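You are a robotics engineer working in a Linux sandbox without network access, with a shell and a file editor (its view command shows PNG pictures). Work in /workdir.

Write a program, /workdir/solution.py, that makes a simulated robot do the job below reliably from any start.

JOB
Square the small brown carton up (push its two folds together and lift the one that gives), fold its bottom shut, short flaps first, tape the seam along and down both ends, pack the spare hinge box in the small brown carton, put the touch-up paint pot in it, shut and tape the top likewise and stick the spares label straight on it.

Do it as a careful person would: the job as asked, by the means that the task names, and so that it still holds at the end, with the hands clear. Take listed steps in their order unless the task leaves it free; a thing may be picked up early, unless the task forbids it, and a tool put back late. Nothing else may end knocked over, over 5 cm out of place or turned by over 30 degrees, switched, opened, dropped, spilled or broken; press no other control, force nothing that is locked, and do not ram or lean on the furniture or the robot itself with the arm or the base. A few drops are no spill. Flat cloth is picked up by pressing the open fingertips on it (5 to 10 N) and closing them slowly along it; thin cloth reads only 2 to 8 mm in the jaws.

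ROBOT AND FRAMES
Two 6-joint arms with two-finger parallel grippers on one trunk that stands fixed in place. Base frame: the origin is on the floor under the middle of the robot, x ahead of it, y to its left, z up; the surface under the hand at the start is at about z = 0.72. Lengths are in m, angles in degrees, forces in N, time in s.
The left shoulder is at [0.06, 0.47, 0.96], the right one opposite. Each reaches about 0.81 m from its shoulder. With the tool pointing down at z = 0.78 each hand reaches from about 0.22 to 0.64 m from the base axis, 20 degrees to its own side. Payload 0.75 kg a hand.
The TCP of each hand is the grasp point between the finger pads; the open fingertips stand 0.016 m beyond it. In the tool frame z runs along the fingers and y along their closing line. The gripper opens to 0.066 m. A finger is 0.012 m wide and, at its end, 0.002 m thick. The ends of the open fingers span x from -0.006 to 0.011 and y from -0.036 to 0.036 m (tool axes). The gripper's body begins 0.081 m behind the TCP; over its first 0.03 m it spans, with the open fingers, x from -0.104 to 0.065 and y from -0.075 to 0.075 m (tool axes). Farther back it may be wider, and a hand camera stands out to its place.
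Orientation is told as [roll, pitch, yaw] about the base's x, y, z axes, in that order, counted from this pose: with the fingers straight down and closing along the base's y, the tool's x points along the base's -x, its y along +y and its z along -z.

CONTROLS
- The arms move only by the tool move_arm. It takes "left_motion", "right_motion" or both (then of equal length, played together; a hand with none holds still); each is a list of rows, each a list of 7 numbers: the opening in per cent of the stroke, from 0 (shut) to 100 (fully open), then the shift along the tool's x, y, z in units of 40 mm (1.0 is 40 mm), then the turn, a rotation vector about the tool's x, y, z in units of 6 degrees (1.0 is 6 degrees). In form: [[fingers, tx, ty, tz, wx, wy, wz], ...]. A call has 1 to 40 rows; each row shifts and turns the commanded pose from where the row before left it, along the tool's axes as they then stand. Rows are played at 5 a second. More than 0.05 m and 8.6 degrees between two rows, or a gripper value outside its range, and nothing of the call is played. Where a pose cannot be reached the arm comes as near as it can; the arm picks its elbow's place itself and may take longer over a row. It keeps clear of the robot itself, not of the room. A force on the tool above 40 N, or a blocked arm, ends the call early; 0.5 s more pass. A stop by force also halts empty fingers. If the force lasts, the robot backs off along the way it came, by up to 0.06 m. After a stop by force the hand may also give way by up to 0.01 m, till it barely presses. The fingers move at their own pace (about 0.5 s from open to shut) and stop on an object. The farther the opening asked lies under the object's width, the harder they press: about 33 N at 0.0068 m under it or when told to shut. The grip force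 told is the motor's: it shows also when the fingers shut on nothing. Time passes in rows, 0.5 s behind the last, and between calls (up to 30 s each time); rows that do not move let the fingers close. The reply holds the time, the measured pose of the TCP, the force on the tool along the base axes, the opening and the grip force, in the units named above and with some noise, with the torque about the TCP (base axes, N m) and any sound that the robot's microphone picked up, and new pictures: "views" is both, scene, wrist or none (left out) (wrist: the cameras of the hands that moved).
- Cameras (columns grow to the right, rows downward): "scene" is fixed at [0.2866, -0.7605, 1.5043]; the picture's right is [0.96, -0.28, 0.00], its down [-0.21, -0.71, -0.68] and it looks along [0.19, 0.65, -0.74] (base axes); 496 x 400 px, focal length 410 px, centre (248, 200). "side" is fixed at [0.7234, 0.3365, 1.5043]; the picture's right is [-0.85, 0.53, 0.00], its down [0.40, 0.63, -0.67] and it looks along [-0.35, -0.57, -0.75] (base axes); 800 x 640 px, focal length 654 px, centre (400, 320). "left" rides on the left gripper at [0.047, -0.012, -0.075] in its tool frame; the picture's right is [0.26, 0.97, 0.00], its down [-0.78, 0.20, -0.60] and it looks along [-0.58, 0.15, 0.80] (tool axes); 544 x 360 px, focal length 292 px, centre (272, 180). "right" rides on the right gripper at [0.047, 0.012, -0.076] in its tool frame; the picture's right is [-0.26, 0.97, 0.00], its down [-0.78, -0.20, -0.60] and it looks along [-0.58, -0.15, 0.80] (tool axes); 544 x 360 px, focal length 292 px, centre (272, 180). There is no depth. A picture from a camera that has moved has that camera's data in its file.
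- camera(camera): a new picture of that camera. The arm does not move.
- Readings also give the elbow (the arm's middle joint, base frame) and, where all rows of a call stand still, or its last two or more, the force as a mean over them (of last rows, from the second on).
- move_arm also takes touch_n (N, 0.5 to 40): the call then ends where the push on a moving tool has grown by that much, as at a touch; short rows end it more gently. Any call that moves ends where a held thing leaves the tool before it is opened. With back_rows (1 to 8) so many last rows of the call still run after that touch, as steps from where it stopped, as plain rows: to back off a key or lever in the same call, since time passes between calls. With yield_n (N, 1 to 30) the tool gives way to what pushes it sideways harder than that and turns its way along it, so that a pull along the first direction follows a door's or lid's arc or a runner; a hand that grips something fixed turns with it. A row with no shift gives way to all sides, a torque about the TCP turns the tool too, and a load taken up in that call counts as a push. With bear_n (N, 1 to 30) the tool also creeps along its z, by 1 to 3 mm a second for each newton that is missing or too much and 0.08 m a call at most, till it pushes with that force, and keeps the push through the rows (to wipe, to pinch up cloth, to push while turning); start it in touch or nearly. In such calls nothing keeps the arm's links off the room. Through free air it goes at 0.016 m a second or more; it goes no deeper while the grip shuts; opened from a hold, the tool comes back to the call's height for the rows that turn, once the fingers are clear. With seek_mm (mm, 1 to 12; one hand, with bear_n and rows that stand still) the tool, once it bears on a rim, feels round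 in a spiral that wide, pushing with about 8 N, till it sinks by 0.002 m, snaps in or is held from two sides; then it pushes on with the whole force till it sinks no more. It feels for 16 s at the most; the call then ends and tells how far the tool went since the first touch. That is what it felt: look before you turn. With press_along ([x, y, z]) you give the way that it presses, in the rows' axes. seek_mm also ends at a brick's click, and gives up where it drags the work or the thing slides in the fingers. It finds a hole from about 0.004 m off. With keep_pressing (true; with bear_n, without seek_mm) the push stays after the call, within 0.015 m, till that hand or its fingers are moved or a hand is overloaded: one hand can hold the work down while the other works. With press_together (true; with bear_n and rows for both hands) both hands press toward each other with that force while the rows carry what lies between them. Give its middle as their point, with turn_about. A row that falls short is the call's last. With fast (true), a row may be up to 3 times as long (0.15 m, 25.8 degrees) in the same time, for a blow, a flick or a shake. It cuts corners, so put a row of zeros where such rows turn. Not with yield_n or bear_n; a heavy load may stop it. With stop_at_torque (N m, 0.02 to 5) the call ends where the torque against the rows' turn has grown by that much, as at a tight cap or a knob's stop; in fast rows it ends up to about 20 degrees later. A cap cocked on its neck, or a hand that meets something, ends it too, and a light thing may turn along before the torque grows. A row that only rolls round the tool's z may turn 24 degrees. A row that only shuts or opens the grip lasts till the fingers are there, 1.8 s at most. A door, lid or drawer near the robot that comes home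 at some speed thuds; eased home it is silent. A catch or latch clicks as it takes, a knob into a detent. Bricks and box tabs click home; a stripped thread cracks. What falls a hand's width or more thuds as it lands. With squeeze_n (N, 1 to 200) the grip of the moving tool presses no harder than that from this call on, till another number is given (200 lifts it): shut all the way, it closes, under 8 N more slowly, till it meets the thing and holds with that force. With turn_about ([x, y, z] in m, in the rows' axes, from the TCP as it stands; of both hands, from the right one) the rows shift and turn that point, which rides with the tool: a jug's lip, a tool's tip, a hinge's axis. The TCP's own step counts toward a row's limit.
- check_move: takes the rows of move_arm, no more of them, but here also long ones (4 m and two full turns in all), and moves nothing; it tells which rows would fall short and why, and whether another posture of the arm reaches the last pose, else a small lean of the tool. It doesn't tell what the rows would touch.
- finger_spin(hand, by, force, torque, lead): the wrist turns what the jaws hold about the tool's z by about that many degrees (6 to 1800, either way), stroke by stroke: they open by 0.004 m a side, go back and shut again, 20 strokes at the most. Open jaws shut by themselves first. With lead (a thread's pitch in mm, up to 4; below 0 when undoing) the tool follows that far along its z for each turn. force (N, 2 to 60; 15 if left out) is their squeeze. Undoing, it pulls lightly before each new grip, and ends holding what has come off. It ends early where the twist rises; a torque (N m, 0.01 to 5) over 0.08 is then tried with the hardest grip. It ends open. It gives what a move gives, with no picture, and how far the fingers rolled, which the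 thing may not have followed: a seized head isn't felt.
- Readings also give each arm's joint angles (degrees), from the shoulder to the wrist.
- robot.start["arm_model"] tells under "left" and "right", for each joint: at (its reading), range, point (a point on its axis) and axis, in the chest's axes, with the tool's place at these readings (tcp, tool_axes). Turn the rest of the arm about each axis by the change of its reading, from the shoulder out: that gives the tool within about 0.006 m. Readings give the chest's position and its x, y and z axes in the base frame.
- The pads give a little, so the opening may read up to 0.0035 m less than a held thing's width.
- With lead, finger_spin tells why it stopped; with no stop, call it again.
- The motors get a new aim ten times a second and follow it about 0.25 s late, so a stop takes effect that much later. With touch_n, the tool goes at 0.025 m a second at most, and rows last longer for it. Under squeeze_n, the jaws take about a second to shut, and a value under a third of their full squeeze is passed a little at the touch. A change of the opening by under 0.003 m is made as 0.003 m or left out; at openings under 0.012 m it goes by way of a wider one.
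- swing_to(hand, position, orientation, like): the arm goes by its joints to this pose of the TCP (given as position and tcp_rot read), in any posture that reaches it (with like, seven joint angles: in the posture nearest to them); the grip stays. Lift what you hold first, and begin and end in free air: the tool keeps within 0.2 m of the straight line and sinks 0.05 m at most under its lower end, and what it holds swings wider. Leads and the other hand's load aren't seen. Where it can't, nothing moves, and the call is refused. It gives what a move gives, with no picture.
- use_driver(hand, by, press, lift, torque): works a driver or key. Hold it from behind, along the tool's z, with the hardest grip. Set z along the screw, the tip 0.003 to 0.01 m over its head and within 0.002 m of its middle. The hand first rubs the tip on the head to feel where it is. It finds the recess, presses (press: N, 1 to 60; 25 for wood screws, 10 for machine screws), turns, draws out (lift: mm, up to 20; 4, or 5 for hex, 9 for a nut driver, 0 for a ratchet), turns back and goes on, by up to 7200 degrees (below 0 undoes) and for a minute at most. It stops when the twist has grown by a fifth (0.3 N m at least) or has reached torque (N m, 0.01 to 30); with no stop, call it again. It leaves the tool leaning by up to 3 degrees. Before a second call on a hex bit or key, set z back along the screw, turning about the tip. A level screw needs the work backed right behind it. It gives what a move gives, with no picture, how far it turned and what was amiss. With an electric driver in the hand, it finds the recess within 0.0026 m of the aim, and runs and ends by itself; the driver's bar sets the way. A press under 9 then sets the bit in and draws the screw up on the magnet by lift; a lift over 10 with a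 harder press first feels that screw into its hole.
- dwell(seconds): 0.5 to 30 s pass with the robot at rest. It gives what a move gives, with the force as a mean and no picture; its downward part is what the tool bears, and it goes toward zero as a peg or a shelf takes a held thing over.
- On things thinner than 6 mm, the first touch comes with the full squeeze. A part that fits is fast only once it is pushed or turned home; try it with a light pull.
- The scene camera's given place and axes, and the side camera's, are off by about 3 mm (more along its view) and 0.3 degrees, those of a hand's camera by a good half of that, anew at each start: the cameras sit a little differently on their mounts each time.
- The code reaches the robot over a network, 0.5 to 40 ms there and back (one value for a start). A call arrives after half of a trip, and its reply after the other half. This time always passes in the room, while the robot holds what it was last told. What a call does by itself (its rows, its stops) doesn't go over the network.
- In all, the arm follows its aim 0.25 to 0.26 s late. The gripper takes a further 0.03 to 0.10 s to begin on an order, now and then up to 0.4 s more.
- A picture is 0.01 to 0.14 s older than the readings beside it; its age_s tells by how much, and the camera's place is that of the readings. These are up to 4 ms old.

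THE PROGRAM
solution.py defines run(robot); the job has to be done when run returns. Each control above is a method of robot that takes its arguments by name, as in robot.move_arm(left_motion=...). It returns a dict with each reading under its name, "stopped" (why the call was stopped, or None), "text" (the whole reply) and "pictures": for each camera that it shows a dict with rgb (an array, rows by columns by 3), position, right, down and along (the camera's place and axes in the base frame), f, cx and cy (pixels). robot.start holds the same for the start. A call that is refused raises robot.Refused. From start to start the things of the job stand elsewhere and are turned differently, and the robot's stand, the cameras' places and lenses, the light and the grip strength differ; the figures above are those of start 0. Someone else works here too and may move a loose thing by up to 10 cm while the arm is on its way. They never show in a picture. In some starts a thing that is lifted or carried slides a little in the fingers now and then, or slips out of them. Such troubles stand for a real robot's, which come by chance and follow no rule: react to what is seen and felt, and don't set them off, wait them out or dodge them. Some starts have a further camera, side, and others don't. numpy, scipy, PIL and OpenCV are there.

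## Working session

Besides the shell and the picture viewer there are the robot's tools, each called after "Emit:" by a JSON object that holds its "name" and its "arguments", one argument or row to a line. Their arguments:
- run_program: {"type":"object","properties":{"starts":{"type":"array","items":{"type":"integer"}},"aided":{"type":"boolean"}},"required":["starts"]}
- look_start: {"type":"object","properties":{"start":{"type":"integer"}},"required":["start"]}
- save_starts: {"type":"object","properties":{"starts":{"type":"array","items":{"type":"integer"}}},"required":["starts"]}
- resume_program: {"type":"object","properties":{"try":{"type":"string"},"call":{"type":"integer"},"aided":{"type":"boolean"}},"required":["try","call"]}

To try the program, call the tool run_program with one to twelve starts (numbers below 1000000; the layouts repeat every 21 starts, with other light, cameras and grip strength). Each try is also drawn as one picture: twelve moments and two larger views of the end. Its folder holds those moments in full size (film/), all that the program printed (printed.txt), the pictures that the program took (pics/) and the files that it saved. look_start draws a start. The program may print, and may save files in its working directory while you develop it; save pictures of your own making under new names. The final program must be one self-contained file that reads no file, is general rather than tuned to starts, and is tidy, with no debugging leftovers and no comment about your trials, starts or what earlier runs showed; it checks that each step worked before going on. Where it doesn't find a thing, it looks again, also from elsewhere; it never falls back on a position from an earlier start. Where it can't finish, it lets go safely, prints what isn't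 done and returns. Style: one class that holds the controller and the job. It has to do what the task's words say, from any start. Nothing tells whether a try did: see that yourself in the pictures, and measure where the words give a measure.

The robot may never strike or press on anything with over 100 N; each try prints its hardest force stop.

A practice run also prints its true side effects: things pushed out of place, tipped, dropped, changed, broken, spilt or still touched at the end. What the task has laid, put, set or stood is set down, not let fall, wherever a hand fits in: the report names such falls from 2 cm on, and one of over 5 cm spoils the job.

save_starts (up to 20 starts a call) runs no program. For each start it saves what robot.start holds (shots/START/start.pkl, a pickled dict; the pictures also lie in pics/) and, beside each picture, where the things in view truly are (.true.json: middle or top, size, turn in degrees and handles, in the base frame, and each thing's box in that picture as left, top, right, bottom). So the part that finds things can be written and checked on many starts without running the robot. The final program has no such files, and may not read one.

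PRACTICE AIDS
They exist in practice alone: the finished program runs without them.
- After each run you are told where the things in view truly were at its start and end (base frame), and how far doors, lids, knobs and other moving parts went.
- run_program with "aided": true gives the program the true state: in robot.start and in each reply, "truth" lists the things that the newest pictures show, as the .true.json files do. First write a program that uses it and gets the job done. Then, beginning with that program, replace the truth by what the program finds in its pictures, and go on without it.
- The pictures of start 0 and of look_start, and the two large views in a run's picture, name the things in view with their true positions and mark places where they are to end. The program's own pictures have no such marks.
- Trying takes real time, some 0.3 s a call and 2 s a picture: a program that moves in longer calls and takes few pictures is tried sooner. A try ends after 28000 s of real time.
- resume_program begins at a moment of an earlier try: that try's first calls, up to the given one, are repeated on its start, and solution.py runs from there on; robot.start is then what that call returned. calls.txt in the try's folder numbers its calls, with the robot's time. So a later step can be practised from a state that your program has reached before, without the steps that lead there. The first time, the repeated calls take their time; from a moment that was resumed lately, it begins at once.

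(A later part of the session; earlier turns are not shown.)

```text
truly, at the start (base frame, m): small brown carton middle [0.41, -0.105, 0.722], turned -90.0 degrees; spare hinge box middle [0.418, -0.447, 0.741], turned 26.0 degrees; small brown carton inside top [0.365, -0.105, 0.808], turned -90.0 degrees; touch-up paint pot middle [0.54, -0.46, 0.748], turned -90.0 degrees; spares label middle [0.494, 0.11, 0.795], turned -90.0 degrees; small brown carton back bottom flap middle [0.316, -0.275, 0.732], turned to 0.0 degrees (shut 90.0, open 0.0); small brown carton back wall middle [0.41, -0.275, 0.732], turned to 178.0 degrees (shut 90.0, open 0.0); small brown carton back top flap middle [0.504, -0.275, 0.732], turned to 0.0 degrees (shut 90.0, open 0.0); small brown carton right top flap middle [0.5, -0.31, 0.725], turned to -0.0 degrees (shut 90.0, open 0.0); small brown carton front bottom flap middle [0.316, -0.105, 0.722], turned to 0.0 degrees (shut 90.0, open 0.0); small brown carton left bottom flap middle [0.32, -0.07, 0.729], turned to 0.0 degrees (shut 90.0, open 0.0); small brown carton left wall middle [0.41, -0.07, 0.729], turned to 2.0 degrees (shut 90.0, open 0.0); small brown carton front top flap middle [0.504, -0.105, 0.722], turned to 0.0 degrees (shut 90.0, open 0.0); small brown carton left top flap middle [0.5, -0.07, 0.729], turned to 0.0 degrees (shut 90.0, open 0.0); red tape gun middle [0.421, -0.587, 0.749], turned 0.0 degrees; label feeder middle [0.52, 0.11, 0.757], turned -90.0 degrees
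truly, at the end (base frame, m): small brown carton middle [0.34, -0.168, 0.772], turned 146.0 degrees; spare hinge box middle [0.364, -0.13, 0.744], turned -124.0 degrees; small brown carton inside top [0.388, -0.095, 0.728], turned 146.0 degrees; touch-up paint pot middle [0.409, -0.056, 0.751], turned -79.0 degrees; spares label middle [0.408, -0.056, 0.825], turned -123.0 degrees; small brown carton front top flap middle [0.364, -0.132, 0.823], turned to 90.3 degrees (shut 90.0, open 0.0); small brown carton left top flap middle [0.45, -0.139, 0.816], turned to 94.5 degrees (shut 90.0, open 0.0)
truly, parts that move: small brown carton back bottom flap turns from 90 (shut) to 0 (open) degrees: 0 at the start, -2.7 to 90.4 on the way, 90 at the end; small brown carton back wall turns from 90 (shut) to 0 (open) degrees: 178 at the start, 45 to 178 on the way, 92.1 at the end; small brown carton back top flap turns from 90 (shut) to 0 (open) degrees: 0 at the start, -0.5 to 90.4 on the way, 90.4 at the end; small brown carton right top flap turns from 90 (shut) to 0 (open) degrees: -0 at the start, -0 to 158.5 on the way, 94.2 at the end; small brown carton front bottom flap turns from 90 (shut) to 0 (open) degrees: 0 at the start, -1.6 to 90.5 on the way, 90 at the end; small brown carton left bottom flap turns from 90 (shut) to 0 (open) degrees: 0 at the start, 0 to 159.4 on the way, 92 at the end; small brown carton left wall turns from 90 (shut) to 0 (open) degrees: 2 at the start, 2 to 135 on the way, 87.9 at the end; small brown carton front top flap turns from 90 (shut) to 0 (open) degrees: 0 at the start, -0.7 to 90.4 on the way, 90.3 at the end
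#25 all [1 -2 0] box[3 -1 0] feeder[3 -1 0] gun[4 0 -1] leaflet[5 1 0] pot[2 -1 0]
#203 gun in hand [-85 -26 -7] 51.4 true [-88 -26 -5] 53.5 roller err [-4 -1 9]
#438 gun in hand [-85 -26 -10] 51.8 true [-87 -26 -8] 51.7 roller err [-2 1 2]
#537 label 0.4 0.38 [385 -94 -34][90 94 90 94] label[-2 44 0] inhand[-180 83 229] y-123.0 t0
The carton is packed, taped and labelled.

start 80004: the program ran to its end; ended at 1076 s after 561 calls; force stops 0; side effects: none; picture: runs/112_start80004/film.png
truly, at the start (base frame, m): small brown carton middle [0.417, -0.101, 0.722], turned -82.0 degrees; spare hinge box middle [0.427, -0.437, 0.741], turned -19.0 degrees; small brown carton inside top [0.373, -0.107, 0.808], turned -82.0 degrees; touch-up paint pot middle [0.597, -0.444, 0.748], turned -98.0 degrees; spares label middle [0.539, 0.149, 0.795], turned -75.0 degrees; small brown carton back bottom flap middle [0.347, -0.282, 0.732], turned to 0.0 degrees (shut 90.0, open 0.0); small brown carton right bottom flap middle [0.356, -0.317, 0.725], turned to -0.0 degrees (shut 90.0, open 0.0); small brown carton back wall middle [0.44, -0.27, 0.732], turned to 178.0 degrees (shut 90.0, open 0.0); small brown carton right wall middle [0.445, -0.305, 0.725], turned to 2.0 degrees (shut 90.0, open 0.0); small brown carton left bottom flap middle [0.323, -0.079, 0.729], turned to 0.0 degrees (shut 90.0, open 0.0); small brown carton left wall middle [0.412, -0.066, 0.729], turned to 2.0 degrees (shut 90.0, open 0.0); small brown carton right top flap middle [0.534, -0.292, 0.725], turned to -0.0 degrees (shut 90.0, open 0.0); small brown carton back top flap middle [0.533, -0.257, 0.732], turned to 0.0 degrees (shut 90.0, open 0.0); small brown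 carton front bottom flap middle [0.324, -0.114, 0.722], turned to 0.0 degrees (shut 90.0, open 0.0); small brown carton left top flap middle [0.502, -0.054, 0.729], turned to 0.0 degrees (shut 90.0, open 0.0); label feeder middle [0.564, 0.156, 0.757], turned -75.0 degrees
truly, at the end (base frame, m): small brown carton middle [0.34, -0.164, 0.772], turned 146.0 degrees; spare hinge box middle [0.363, -0.122, 0.744], turned -124.0 degrees; small brown carton inside top [0.389, -0.092, 0.728], turned 146.0 degrees; touch-up paint pot middle [0.412, -0.053, 0.751], turned -87.0 degrees; spares label middle [0.408, -0.057, 0.825], turned -125.0 degrees; small brown carton front top flap middle [0.365, -0.128, 0.823], turned to 90.2 degrees (shut 90.0, open 0.0); small brown carton left top flap middle [0.451, -0.136, 0.817], turned to 92.8 degrees (shut 90.0, open 0.0)
truly, parts that move: small brown carton back bottom flap turns from 90 (shut) to 0 (open) degrees: 0 at the start, -1.6 to 90.4 on the way, 90 at the end; small brown carton right bottom flap turns from 90 (shut) to 0 (open) degrees: -0 at the start, -0.1 to 158.3 on the way, 90.8 at the end; small brown carton back wall turns from 90 (shut) to 0 (open) degrees: 178 at the start, 45 to 178 on the way, 92.2 at the end; small brown carton right wall turns from 90 (shut) to 0 (open) degrees: 2 at the start, 2 to 135 on the way, 87.8 at the end; small brown carton left bottom flap turns from 90 (shut) to 0 (open) degrees: 0 at the start, 0 to 159.8 on the way, 93.3 at the end; small brown carton left wall turns from 90 (shut) to 0 (open) degrees: 2 at the start, 2 to 135 on the way, 87.8 at the end; small brown carton right top flap turns from 90 (shut) to 0 (open) degrees: -0 at the start, -0 to 157.7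 on the way, 94.6 at the end; small brown carton back top flap turns from 90 (shut) to 0 (open) degrees: 0 at the start, -1.6 to 90.4 on the way, 90.4 at the end
#25 all [1 -2 0] box[1 1 0] feeder[1 2 0] gun[2 2 -1] leaflet[3 1 0] pot[1 1 0]
#197 gun in hand [-84 -25 -10] 51.0 true [-84 -25 -9] 50.8 roller err [0 -3 1]
#317 still pot 0.04 [-25 45 0]
#317 RECOVER ['pack:2205', 'put_in:2227', 'grasp:2162'] C[355 -172 772] 176 t90 w88
Mishap: the pot has been moved.
#446 gun in hand [-85 -25 -10] 51.2 true [-84 -25 -9] 50.7 roller err [1 0 -1]
#555 label 0.5 0.27 [386 -90 -34][90 95 90 93] label[-1 40 0] inhand[-181 72 232] y-125.0 t0
The carton is packed, taped and labelled.

start 80005: the program ran to its end; ended at 1086 s after 567 calls; force stops 0; side effects: none; picture: runs/112_start80005/film.png
truly, at the start (base frame, m): small brown carton middle [0.391, -0.12, 0.722], turned -98.0 degrees; spare hinge box middle [0.395, -0.442, 0.741], turned -10.0 degrees; small brown carton inside top [0.347, -0.114, 0.808], turned -98.0 degrees; touch-up paint pot middle [0.55, -0.453, 0.748], turned -82.0 degrees; spares label middle [0.497, 0.126, 0.795], turned -90.0 degrees; small brown carton left bottom flap middle [0.307, -0.073, 0.729], turned to 0.0 degrees (shut 90.0, open 0.0); small brown carton left wall middle [0.396, -0.085, 0.729], turned to 2.0 degrees (shut 90.0, open 0.0); small brown carton front bottom flap middle [0.298, -0.107, 0.722], turned to 0.0 degrees (shut 90.0, open 0.0); small brown carton left top flap middle [0.485, -0.097, 0.729], turned to 0.0 degrees (shut 90.0, open 0.0); label feeder middle [0.523, 0.126, 0.757], turned -90.0 degrees; small brown carton back wall middle [0.369, -0.288, 0.732], turned to 178.0 degrees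 (shut 90.0, open 0.0); small brown carton back bottom flap middle [0.276, -0.275, 0.732], turned to 0.0 degrees (shut 90.0, open 0.0); small brown carton front top flap middle [0.484, -0.132, 0.722], turned to 0.0 degrees (shut 90.0, open 0.0); small brown carton back top flap middle [0.462, -0.301, 0.732], turned to 0.0 degrees (shut 90.0, open 0.0); red tape gun middle [0.46, -0.583, 0.749], turned -8.0 degrees; carton leaflet middle [0.686, -0.183, 0.853], turned -97.0 degrees
truly, at the end (base frame, m): small brown carton middle [0.328, -0.164, 0.772], turned 146.0 degrees; spare hinge box middle [0.354, -0.126, 0.744], turned -124.0 degrees; spares label middle [0.396, -0.056, 0.825], turned -123.0 degrees; small brown carton front top flap middle [0.352, -0.128, 0.823], turned to 90.2 degrees (shut 90.0, open 0.0); small brown carton left top flap middle [0.439, -0.136, 0.818], turned to 91.6 degrees (shut 90.0, open 0.0)
truly, parts that move: small brown carton left bottom flap turns from 90 (shut) to 0 (open) degrees: 0 at the start, 0 to 161.1 on the way, 90.4 at the end; small brown carton left wall turns from 90 (shut) to 0 (open) degrees: 2 at the start, 2 to 135 on the way, 88 at the end; small brown carton front bottom flap turns from 90 (shut) to 0 (open) degrees: 0 at the start, -1.6 to 90.4 on the way, 90 at the end; small brown carton left top flap turns from 90 (shut) to 0 (open) degrees: 0 at the start, -0.5 to 155.9 on the way, 91.6 at the end; small brown carton back wall turns from 90 (shut) to 0 (open) degrees: 178 at the start, 45 to 178 on the way, 92 at the end; small brown carton back bottom flap turns from 90 (shut) to 0 (open) degrees: 0 at the start, -1.4 to 90.4 on the way, 90 at the end; small brown carton front top flap turns from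 90 (shut) to 0 (open) degrees: 0 at the start, -0.7 to 90.4 on the way, 90.2 at the end; small brown carton back top flap turns from 90 (shut) to 0 (open) degrees: 0 at the start, -1.7 to 90.4 on the way, 90.4 at the end
#25 all [-3 -3 0] box[-5 -2 -1] feeder[-1 -2 0] gun[-4 0 -1] leaflet[-2 -3 0] pot[-5 -2 0]
#212 gun in hand [-81 -28 -8] 51.2 true [-80 -29 -5] 50.4 roller err [0 -2 1]
#455 gun in hand [-81 -27 -9] 51.5 true [-82 -28 -3] 51.2 roller err [-2 -2 5]
#561 label 0.1 0.3 [374 -90 -34][90 95 90 92] label[-1 41 0] inhand[-170 88 233] y-123.0 t0
The carton is packed, taped and labelled.

start 80006: the program ran to its end; ended at 1036 s after 550 calls; force stops 0; side effects: none; picture: runs/112_start80006/film.png
truly, at the start (base frame, m): small brown carton middle [0.46, -0.055, 0.722], turned -90.0 degrees; spare hinge box middle [0.455, -0.417, 0.741], turned -151.0 degrees; small brown carton inside top [0.415, -0.055, 0.808], turned -90.0 degrees; touch-up paint pot middle [0.59, -0.41, 0.748], turned -90.0 degrees; spares label middle [0.544, 0.16, 0.795], turned -90.0 degrees; small brown carton back bottom flap middle [0.366, -0.225, 0.732], turned to 0.0 degrees (shut 90.0, open 0.0); small brown carton left bottom flap middle [0.37, -0.02, 0.729], turned to 0.0 degrees (shut 90.0, open 0.0); small brown carton right bottom flap middle [0.37, -0.26, 0.725], turned to -0.0 degrees (shut 90.0, open 0.0); small brown carton back wall middle [0.46, -0.225, 0.732], turned to 178.0 degrees (shut 90.0, open 0.0); small brown carton right wall middle [0.46, -0.26, 0.725], turned to 2.0 degrees (shut 90.0, open 0.0); small brown carton front bottom flap middle [0.366, -0.055, 0.722], turned to 0.0 degrees (shut 90.0, open 0.0); small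 brown carton left wall middle [0.46, -0.02, 0.729], turned to 2.0 degrees (shut 90.0, open 0.0); small brown carton back top flap middle [0.554, -0.225, 0.732], turned to 0.0 degrees (shut 90.0, open 0.0); small brown carton right top flap middle [0.55, -0.26, 0.725], turned to -0.0 degrees (shut 90.0, open 0.0); label feeder middle [0.57, 0.16, 0.757], turned -90.0 degrees; red tape gun middle [0.471, -0.537, 0.749], turned 0.0 degrees
truly, at the end (base frame, m): small brown carton middle [0.336, -0.169, 0.772], turned 145.0 degrees; spare hinge box middle [0.362, -0.129, 0.744], turned -126.0 degrees; small brown carton inside top [0.387, -0.098, 0.728], turned 145.0 degrees; touch-up paint pot middle [0.411, -0.063, 0.751], turned -80.0 degrees; spares label middle [0.41, -0.065, 0.825], turned -125.0 degrees; small brown carton front top flap middle [0.361, -0.134, 0.823], turned to 90.2 degrees (shut 90.0, open 0.0); small brown carton left top flap middle [0.448, -0.143, 0.817], turned to 92.7 degrees (shut 90.0, open 0.0)
truly, parts that move: small brown carton back bottom flap turns from 90 (shut) to 0 (open) degrees: 0 at the start, -2.3 to 90.4 on the way, 90 at the end; small brown carton left bottom flap turns from 90 (shut) to 0 (open) degrees: 0 at the start, 0 to 159.6 on the way, 91.2 at the end; small brown carton right bottom flap turns from 90 (shut) to 0 (open) degrees: -0 at the start, -0.6 to 158 on the way, 89.7 at the end; small brown carton back wall turns from 90 (shut) to 0 (open) degrees: 178 at the start, 45 to 178 on the way, 92.1 at the end; small brown carton right wall turns from 90 (shut) to 0 (open) degrees: 2 at the start, 2 to 135 on the way, 87.9 at the end; small brown carton front bottom flap turns from 90 (shut) to 0 (open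) degrees: 0 at the start, -1.5 to 90.4 on the way, 90 at the end; small brown carton left wall turns from 90 (shut) to 0 (open) degrees: 2 at the start, 2 to 135 on the way, 87.9 at the end; small brown carton back top flap turns from 90 (shut) to 0 (open) degrees: 0 at the start, -1.3 to 90.4 on the way, 90.4 at the end
#25 all [2 3 1] box[5 4 1] feeder[2 4 0] gun[6 6 0] leaflet[6 8 0] pot[6 6 0]
#201 gun in hand [-83 -26 -8] 51.1 true [-83 -29 -12] 50.2 roller err [0 -3 -7]
#434 gun in hand [-83 -25 -8] 50.8 true [-83 -28 -12] 49.6 roller err [-1 -2 -8]
#544 label 0.4 0.27 [384 -96 -35][90 95 90 93] label[3 40 0] inhand[-196 72 229] y-125.0 t0
The carton is packed, taped and labelled.

start 80007: the program ran to its end; ended at 1094 s after 579 calls; force stops 0; side effects: none; picture: runs/112_start80007/film.png
truly, at the start (base frame, m): small brown carton middle [0.41, -0.105, 0.722], turned -90.0 degrees; spare hinge box middle [0.42, -0.46, 0.741], turned 0.0 degrees; small brown carton inside top [0.365, -0.105, 0.808], turned -90.0 degrees; touch-up paint pot middle [0.54, -0.46, 0.748], turned -90.0 degrees; spares label middle [0.494, 0.11, 0.795], turned -90.0 degrees; small brown carton left bottom flap middle [0.32, -0.07, 0.729], turned to 0.0 degrees (shut 90.0, open 0.0); small brown carton front bottom flap middle [0.316, -0.105, 0.722], turned to 0.0 degrees (shut 90.0, open 0.0); small brown carton right bottom flap middle [0.32, -0.31, 0.725], turned to -0.0 degrees (shut 90.0, open 0.0); small brown carton left wall middle [0.41, -0.07, 0.729], turned to 2.0 degrees (shut 90.0, open 0.0); small brown carton back bottom flap middle [0.316, -0.275, 0.732], turned to 0.0 degrees (shut 90.0, open 0.0); small brown carton back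 wall middle [0.41, -0.275, 0.732], turned to 178.0 degrees (shut 90.0, open 0.0); small brown carton left top flap middle [0.5, -0.07, 0.729], turned to 0.0 degrees (shut 90.0, open 0.0); label feeder middle [0.52, 0.11, 0.757], turned -90.0 degrees; red tape gun middle [0.421, -0.587, 0.749], turned 0.0 degrees; small brown carton back top flap middle [0.504, -0.275, 0.732], turned to 0.0 degrees (shut 90.0, open 0.0); small brown carton front top flap middle [0.504, -0.105, 0.722], turned to 0.0 degrees (shut 90.0, open 0.0)
truly, at the end (base frame, m): small brown carton middle [0.341, -0.158, 0.772], turned 147.0 degrees; spare hinge box middle [0.364, -0.114, 0.744], turned -124.0 degrees; small brown carton inside top [0.389, -0.085, 0.728], turned 147.0 degrees; touch-up paint pot middle [0.411, -0.049, 0.751], turned -79.0 degrees; spares label middle [0.408, -0.048, 0.825], turned -123.0 degrees; small brown carton front top flap middle [0.365, -0.122, 0.823], turned to 90.2 degrees (shut 90.0, open 0.0); small brown carton left top flap middle [0.451, -0.128, 0.819], turned to 90.7 degrees (shut 90.0, open 0.0)
truly, parts that move: small brown carton left bottom flap turns from 90 (shut) to 0 (open) degrees: 0 at the start, 0 to 160.6 on the way, 91.3 at the end; small brown carton front bottom flap turns from 90 (shut) to 0 (open) degrees: 0 at the start, -1.7 to 90.4 on the way, 90 at the end; small brown carton right bottom flap turns from 90 (shut) to 0 (open) degrees: -0 at the start, -0.2 to 160.3 on the way, 91.4 at the end; small brown carton left wall turns from 90 (shut) to 0 (open) degrees: 2 at the start, 2 to 135 on the way, 87.8 at the end; small brown carton back bottom flap turns from 90 (shut) to 0 (open) degrees: 0 at the start, -2.9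 to 90.4 on the way, 90 at the end; small brown carton back wall turns from 90 (shut) to 0 (open) degrees: 178 at the start, 45 to 178 on the way, 92.2 at the end; small brown carton left top flap turns from 90 (shut) to 0 (open) degrees: 0 at the start, 0 to 154.7 on the way, 90.7 at the end; small brown carton back top flap turns from 90 (shut) to 0 (open) degrees: 0 at the start, -1.6 to 90.4 on the way, 90.3 at the end
#25 all [0 -1 0] box[1 -1 0] feeder[2 -1 0] gun[1 1 -1] leaflet[2 0 0] pot[0 -1 0]
#221 gun in hand [-81 -25 -10] 50.6 true [-83 -26 -7] 49.9 roller err [-2 -2 0]
#463 gun in hand [-81 -25 -9] 50.4 true [-83 -26 -7] 49.9 roller err [-2 -1 0]
#573 label 0.0 0.38 [386 -83 -33][90 94 90 91] label[-1 42 0] inhand[-191 77 226] y-123.0 t0
The carton is packed, taped and labelled.

start 80008: the program ran to its end; ended at 1077 s after 567 calls; force stops 0; side effects: none; picture: runs/112_start80008/film.png
truly, at the start (base frame, m): small brown carton middle [0.41, -0.105, 0.722], turned -90.0 degrees; spare hinge box middle [0.42, -0.46, 0.741], turned 0.0 degrees; small brown carton inside top [0.365, -0.105, 0.808], turned -90.0 degrees; touch-up paint pot middle [0.54, -0.46, 0.748], turned -90.0 degrees; spares label middle [0.494, 0.11, 0.795], turned -90.0 degrees; small brown carton left bottom flap middle [0.32, -0.07, 0.729], turned to 0.0 degrees (shut 90.0, open 0.0); small brown carton front bottom flap middle [0.316, -0.105, 0.722], turned to 0.0 degrees (shut 90.0, open 0.0); small brown carton left wall middle [0.41, -0.07, 0.729], turned to 2.0 degrees (shut 90.0, open 0.0); small brown carton left top flap middle [0.5, -0.07, 0.729], turned to 0.0 degrees (shut 90.0, open 0.0); small brown carton front top flap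 middle [0.504, -0.105, 0.722], turned to 0.0 degrees (shut 90.0, open 0.0); label feeder middle [0.52, 0.11, 0.757], turned -90.0 degrees; small brown carton back bottom flap middle [0.316, -0.275, 0.732], turned to 0.0 degrees (shut 90.0, open 0.0); small brown carton back wall middle [0.41, -0.275, 0.732], turned to 178.0 degrees (shut 90.0, open 0.0); red tape gun middle [0.421, -0.587, 0.749], turned 0.0 degrees; small brown carton right top flap middle [0.5, -0.31, 0.725], turned to -0.0 degrees (shut 90.0, open 0.0); small brown carton back top flap middle [0.504, -0.275, 0.732], turned to 0.0 degrees (shut 90.0, open 0.0)
truly, at the end (base frame, m): small brown carton middle [0.345, -0.164, 0.772], turned 146.0 degrees; spare hinge box middle [0.375, -0.122, 0.744], turned -123.0 degrees; touch-up paint pot middle [0.413, -0.056, 0.751], turned -79.0 degrees; spares label middle [0.413, -0.055, 0.825], turned -123.0 degrees; small brown carton front top flap middle [0.369, -0.128, 0.823], turned to 90.3 degrees (shut 90.0, open 0.0); small brown carton left top flap middle [0.457, -0.135, 0.816], turned to 94.3 degrees (shut 90.0, open 0.0)
truly, parts that move: small brown carton left bottom flap turns from 90 (shut) to 0 (open) degrees: 0 at the start, 0 to 160.8 on the way, 91.1 at the end; small brown carton front bottom flap turns from 90 (shut) to 0 (open) degrees: 0 at the start, -3.9 to 90.5 on the way, 90 at the end; small brown carton left wall turns from 90 (shut) to 0 (open) degrees: 2 at the start, 2 to 135 on the way, 88.9 at the end; small brown carton left top flap turns from 90 (shut) to 0 (open) degrees: 0 at the start, -0.6 to 156.9 on the way, 94.3 at the end; small brown carton front top flap turns from 90 (shut) to 0 (open) degrees: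 0 at the start, -0.8 to 90.5 on the way, 90.3 at the end; small brown carton back bottom flap turns from 90 (shut) to 0 (open) degrees: 0 at the start, -3.9 to 90.5 on the way, 90 at the end; small brown carton back wall turns from 90 (shut) to 0 (open) degrees: 178 at the start, 45 to 178 on the way, 91.1 at the end; small brown carton right top flap turns from 90 (shut) to 0 (open) degrees: -0 at the start, -0 to 157.9 on the way, 96.5 at the end
#25 all [1 -1 0] box[1 -1 0] feeder[3 0 0] gun[1 0 -1] leaflet[4 0 0] pot[1 -1 0]
#217 gun in hand [-79 -27 -8] 51.9 true [-81 -27 -6] 51.9 roller err [-2 1 3]
#458 gun in hand [-80 -27 -11] 50.2 true [-82 -26 -9] 50.0 roller err [-2 1 1]
#561 label 0.5 0.33 [391 -90 -34][90 96 90 94] label[-2 41 0] inhand[-176 76 234] y-123.0 t1
The carton is packed, taped and labelled.

start 80009: the program ran to its end; ended at 1130 s after 591 calls; force stops 0; side effects: none; picture: runs/112_start80009/film.png
truly, at the start (base frame, m): small brown carton middle [0.41, -0.105, 0.722], turned -90.0 degrees; spare hinge box middle [0.42, -0.46, 0.741], turned 0.0 degrees; small brown carton inside top [0.365, -0.105, 0.808], turned -90.0 degrees; touch-up paint pot middle [0.54, -0.46, 0.748], turned -90.0 degrees; spares label middle [0.494, 0.11, 0.795], turned -90.0 degrees; small brown carton left bottom flap middle [0.32, -0.07, 0.729], turned to 0.0 degrees (shut 90.0, open 0.0); small brown carton front bottom flap middle [0.316, -0.105, 0.722], turned to 0.0 degrees (shut 90.0, open 0.0); small brown carton left wall middle [0.41, -0.07, 0.729], turned to 2.0 degrees (shut 90.0, open 0.0); small brown carton left top flap middle [0.5, -0.07, 0.729], turned to 0.0 degrees (shut 90.0, open 0.0); small brown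 carton front top flap middle [0.504, -0.105, 0.722], turned to 0.0 degrees (shut 90.0, open 0.0); label feeder middle [0.52, 0.11, 0.757], turned -90.0 degrees; small brown carton right bottom flap middle [0.32, -0.31, 0.725], turned to -0.0 degrees (shut 90.0, open 0.0); small brown carton back bottom flap middle [0.316, -0.275, 0.732], turned to 0.0 degrees (shut 90.0, open 0.0); small brown carton right wall middle [0.41, -0.31, 0.725], turned to 2.0 degrees (shut 90.0, open 0.0); small brown carton back wall middle [0.41, -0.275, 0.732], turned to 178.0 degrees (shut 90.0, open 0.0); red tape gun middle [0.421, -0.587, 0.749], turned 0.0 degrees
truly, at the end (base frame, m): small brown carton middle [0.344, -0.163, 0.772], turned 147.0 degrees; spare hinge box middle [0.371, -0.122, 0.744], turned -122.0 degrees; small brown carton inside top [0.392, -0.091, 0.728], turned 147.0 degrees; touch-up paint pot middle [0.414, -0.053, 0.751], turned -78.0 degrees; spares label middle [0.411, -0.052, 0.825], turned -123.0 degrees; small brown carton front top flap middle [0.368, -0.127, 0.823], turned to 90.2 degrees (shut 90.0, open 0.0); small brown carton left top flap middle [0.454, -0.134, 0.816], turned to 93.8 degrees (shut 90.0, open 0.0)
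truly, parts that move: small brown carton left bottom flap turns from 90 (shut) to 0 (open) degrees: 0 at the start, -0.1 to 160.6 on the way, 93.6 at the end; small brown carton front bottom flap turns from 90 (shut) to 0 (open) degrees: 0 at the start, -1.6 to 90.5 on the way, 90 at the end; small brown carton left wall turns from 90 (shut) to 0 (open) degrees: 2 at the start, 2 to 135 on the way, 87.9 at the end; small brown carton left top flap turns from 90 (shut) to 0 (open) degrees: 0 at the start, -0.4 to 156.3 on the way, 93.8 at the end; small brown carton front top flap turns from 90 (shut) to 0 (open) degrees: 0 at the start, -0.7 to 90.4 on the way, 90.2 at the end; small brown carton right bottom flap turns from 90 (shut) to 0 (open) degrees: -0 at the start, -0.4 to 159.5 on the way, 91.5 at the end; small brown carton back bottom flap turns from 90 (shut) to 0 (open) degrees: 0 at the start, -2.7 to 90.5 on the way, 90 at the end; small brown carton right wall turns from 90 (shut) to 0 (open) degrees: 2 at the start, 2 to 135 on the way, 87.9 at the end
#25 all [-1 -1 0] box[1 1 0] feeder[0 0 0] gun[1 1 -1] leaflet[2 1 0] pot[1 1 0]
#238 gun in hand [-82 -27 -10] 49.9 true [-84 -29 -9] 50.5 roller err [-2 -3 4]
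#479 gun in hand [-82 -27 -10] 50.0 true [-83 -28 -9] 50.3 roller err [-2 -2 3]
#585 label 0.0 0.35 [389 -89 -33][90 94 90 94] label[-2 43 0] inhand[-190 67 226] y-123.0 t0
The carton is packed, taped and labelled.

start 80010: the program ran to its end; ended at 1078 s after 557 calls; force stops 0; side effects: none; picture: runs/112_start80010/film.png
truly, at the start (base frame, m): small brown carton middle [0.407, -0.115, 0.722], turned -96.0 degrees; spare hinge box middle [0.418, -0.448, 0.741], turned 14.0 degrees; small brown carton inside top [0.363, -0.11, 0.808], turned -96.0 degrees; touch-up paint pot middle [0.558, -0.436, 0.748], turned -112.0 degrees; spares label middle [0.467, 0.099, 0.795], turned -81.0 degrees; small brown carton back bottom flap middle [0.296, -0.274, 0.732], turned to 0.0 degrees (shut 90.0, open 0.0); small brown carton back wall middle [0.389, -0.284, 0.732], turned to 178.0 degrees (shut 90.0, open 0.0); small brown carton right bottom flap middle [0.296, -0.309, 0.725], turned to -0.0 degrees (shut 90.0, open 0.0); small brown carton right wall middle [0.385, -0.319, 0.725], turned to 2.0 degrees (shut 90.0, open 0.0); small brown carton left bottom flap middle [0.322, -0.07, 0.729], turned to 0.0 degrees (shut 90.0, open 0.0); label feeder middle [0.493, 0.104, 0.757], turned -81.0 degrees; small brown carton left wall middle [0.411, -0.08, 0.729], turned to 2.0 degrees (shut 90.0, open 0.0); small brown carton back top flap middle [0.482, -0.294, 0.732], turned to 0.0 degrees (shut 90.0, open 0.0); small brown carton right top flap middle [0.475, -0.328, 0.725], turned to -0.0 degrees (shut 90.0, open 0.0); small brown carton front bottom flap middle [0.314, -0.105, 0.722], turned to 0.0 degrees (shut 90.0, open 0.0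); small brown carton left top flap middle [0.5, -0.089, 0.729], turned to 0.0 degrees (shut 90.0, open 0.0)
truly, at the end (base frame, m): small brown carton middle [0.34, -0.166, 0.772], turned 146.0 degrees; spare hinge box middle [0.369, -0.126, 0.744], turned -123.0 degrees; small brown carton inside top [0.389, -0.095, 0.728], turned 146.0 degrees; touch-up paint pot middle [0.411, -0.057, 0.751], turned -101.0 degrees; spares label middle [0.409, -0.06, 0.825], turned -125.0 degrees; small brown carton front top flap middle [0.364, -0.131, 0.823], turned to 90.2 degrees (shut 90.0, open 0.0); small brown carton left top flap middle [0.45, -0.139, 0.819], turned to 90.8 degrees (shut 90.0, open 0.0)
truly, parts that move: small brown carton back bottom flap turns from 90 (shut) to 0 (open) degrees: 0 at the start, 0 to 90.5 on the way, 90 at the end; small brown carton back wall turns from 90 (shut) to 0 (open) degrees: 178 at the start, 45 to 178 on the way, 92.2 at the end; small brown carton right bottom flap turns from 90 (shut) to 0 (open) degrees: -0 at the start, -0 to 158.9 on the way, 89.7 at the end; small brown carton right wall turns from 90 (shut) to 0 (open) degrees: 2 at the start, 2 to 135 on the way, 87.8 at the end; small brown carton left bottom flap turns from 90 (shut) to 0 (open) degrees: 0 at the start, 0 to 159.3 on the way, 92.3 at the end; small brown carton left wall turns from 90 (shut) to 0 (open) degrees: 2 at the start, 2 to 135 on the way, 87.8 at the end; small brown carton back top flap turns from 90 (shut) to 0 (open) degrees: 0 at the start, -1.4 to 90.4 on the way, 90.4 at the end; small brown carton right top flap turns from 90 (shut) to 0 (open) degrees: -0 at the start, -0 to 156.2 on the way, 94 at the end
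#25 all [2 2 0] box[3 2 -1] feeder[3 2 -1] gun[4 4 0] leaflet[5 4 0] pot[3 2 0]
#207 gun in hand [-81 -27 -9] 44.6 true [-81 -27 -9] 45.2 roller err [0 1 2]
#449 gun in hand [-81 -27 -10] 44.0 true [-82 -27 -9] 44.3 roller err [-1 -1 1]
#551 label 1.4 0.31 [386 -93 -34][90 94 90 91] label[0 40 0] inhand[-178 79 237] y-125.0 t0
The carton is packed, taped and labelled.

start 80011: the program ran to its end; ended at 1100 s after 575 calls; force stops 0; side effects: none; picture: runs/112_start80011/film.png
truly, at the start (base frame, m): spare hinge box middle [0.399, -0.408, 0.741], turned -171.0 degrees; small brown carton inside top [0.358, 0.013, 0.808], turned -100.0 degrees; touch-up paint pot middle [0.533, -0.387, 0.748], turned -106.0 degrees; spares label middle [0.528, 0.165, 0.795], turned -92.0 degrees; small brown carton left bottom flap middle [0.32, 0.056, 0.729], turned to 0.0 degrees (shut 90.0, open 0.0); small brown carton left wall middle [0.408, 0.04, 0.729], turned to 2.0 degrees (shut 90.0, open 0.0); small brown carton front bottom flap middle [0.31, 0.022, 0.722], turned to 0.0 degrees (shut 90.0, open 0.0); small brown carton left top flap middle [0.497, 0.024, 0.729], turned to 0.0 degrees (shut 90.0, open 0.0); small brown carton front top flap middle [0.494, -0.012, 0.722], turned to 0.0 degrees (shut 90.0, open 0.0); small brown carton right wall middle [0.365, -0.196, 0.725], turned to 2.0 degrees (shut 90.0, open 0.0); small brown carton right top flap middle [0.453, -0.213, 0.725], turned to -0.0 degrees (shut 90.0, open 0.0); small brown carton back wall middle [0.371, -0.162, 0.732], turned to 178.0 degrees (shut 90.0, open 0.0); small brown carton back top flap middle [0.464, -0.179, 0.732], turned to 0.0 degrees (shut 90.0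, open 0.0); small brown carton back bottom flap middle [0.279, -0.145, 0.732], turned to 0.0 degrees (shut 90.0, open 0.0); label feeder middle [0.554, 0.165, 0.757], turned -92.0 degrees; small brown carton right bottom flap middle [0.277, -0.18, 0.725], turned to -0.0 degrees (shut 90.0, open 0.0)
truly, at the end (base frame, m): small brown carton middle [0.332, -0.167, 0.772], turned 147.0 degrees; spare hinge box middle [0.355, -0.126, 0.744], turned 57.0 degrees; small brown carton inside top [0.38, -0.095, 0.728], turned 147.0 degrees; touch-up paint pot middle [0.405, -0.055, 0.751], turned -99.0 degrees; spares label middle [0.402, -0.06, 0.825], turned -122.0 degrees; small brown carton front top flap middle [0.356, -0.131, 0.823], turned to 90.2 degrees (shut 90.0, open 0.0); small brown carton left top flap middle [0.442, -0.137, 0.818], turned to 91.1 degrees (shut 90.0, open 0.0); red tape gun middle [0.434, -0.548, 0.749], turned 8.0 degrees
truly, parts that move: small brown carton left bottom flap turns from 90 (shut) to 0 (open) degrees: 0 at the start, 0 to 160.4 on the way, 92.8 at the end; small brown carton left wall turns from 90 (shut) to 0 (open) degrees: 2 at the start, 2 to 135 on the way, 87.9 at the end; small brown carton front bottom flap turns from 90 (shut) to 0 (open) degrees: 0 at the start, -3.4 to 90.4 on the way, 90 at the end; small brown carton left top flap turns from 90 (shut) to 0 (open) degrees: 0 at the start, -0.5 to 154.4 on the way, 91.1 at the end; small brown carton front top flap turns from 90 (shut) to 0 (open) degrees: 0 at the start, -0.4 to 90.4 on the way, 90.2 at the end; small brown carton right wall turns from 90 (shut) to 0 (open) degrees: 2 at the start, 2 to 135 on the way, 87.9 at the end; small brown carton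 right top flap turns from 90 (shut) to 0 (open) degrees: -0 at the start, -0 to 156 on the way, 94.6 at the end; small brown carton back wall turns from 90 (shut) to 0 (open) degrees: 178 at the start, 45 to 178 on the way, 92.1 at the end
#25 all [1 1 0] box[3 1 0] feeder[2 2 1] gun[3 2 -1] leaflet[3 3 0] pot[2 3 0]
#213 gun in hand [-88 -26 -11] 49.9 true [-89 -24 -10] 49.6 roller err [-1 1 -1]
#341 still pot 0.04 [-65 62 0]
#341 RECOVER ['pack:2205', 'put_in:2227', 'grasp:2162'] C[342 -173 772] 176 t90 w88
Mishap: the pot has been moved.
#469 gun in hand [-84 -26 -7] 46.4 true [-85 -25 -6] 48.0 roller err [-1 -1 6]
#569 label 0.0 0.33 [378 -93 -33][90 95 90 91] label[2 41 0] inhand[-185 76 230] y-122.0 t0
The carton is packed, taped and labelled.
```

```bash
cd /workdir && cat src/[a-y]_*.py > solution.py && cp solution.py old/final_113.py && wc solution.py && python3 -m py_compile solution.py && (python3 -m pyflakes solution.py 2>&1 | head); grep -n "print(" solution.py | head -40; grep -n "open(\|truth\|pickle\|import " solution.py | head -30
```

```text
  2400  15390 122594 solution.py
python3.13: No module named pyflakes
1921:                print(f'Taking the gun again: {why}.')
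2364:                print(f'Mishap: {why}.')
2383:            print(f'Giving up: {why}.')
2392:            print(f'Not done: {step[0]}.')
2394:            print(f'In doubt: {doubt}.')
2396:            print('The carton is packed, taped and labelled.')
2:import itertools
3:from contextlib import suppress
5:import cv2
6:import numpy as np
7:from scipy.optimize import least_squares
8:from scipy.spatial.transform import Rotation
```

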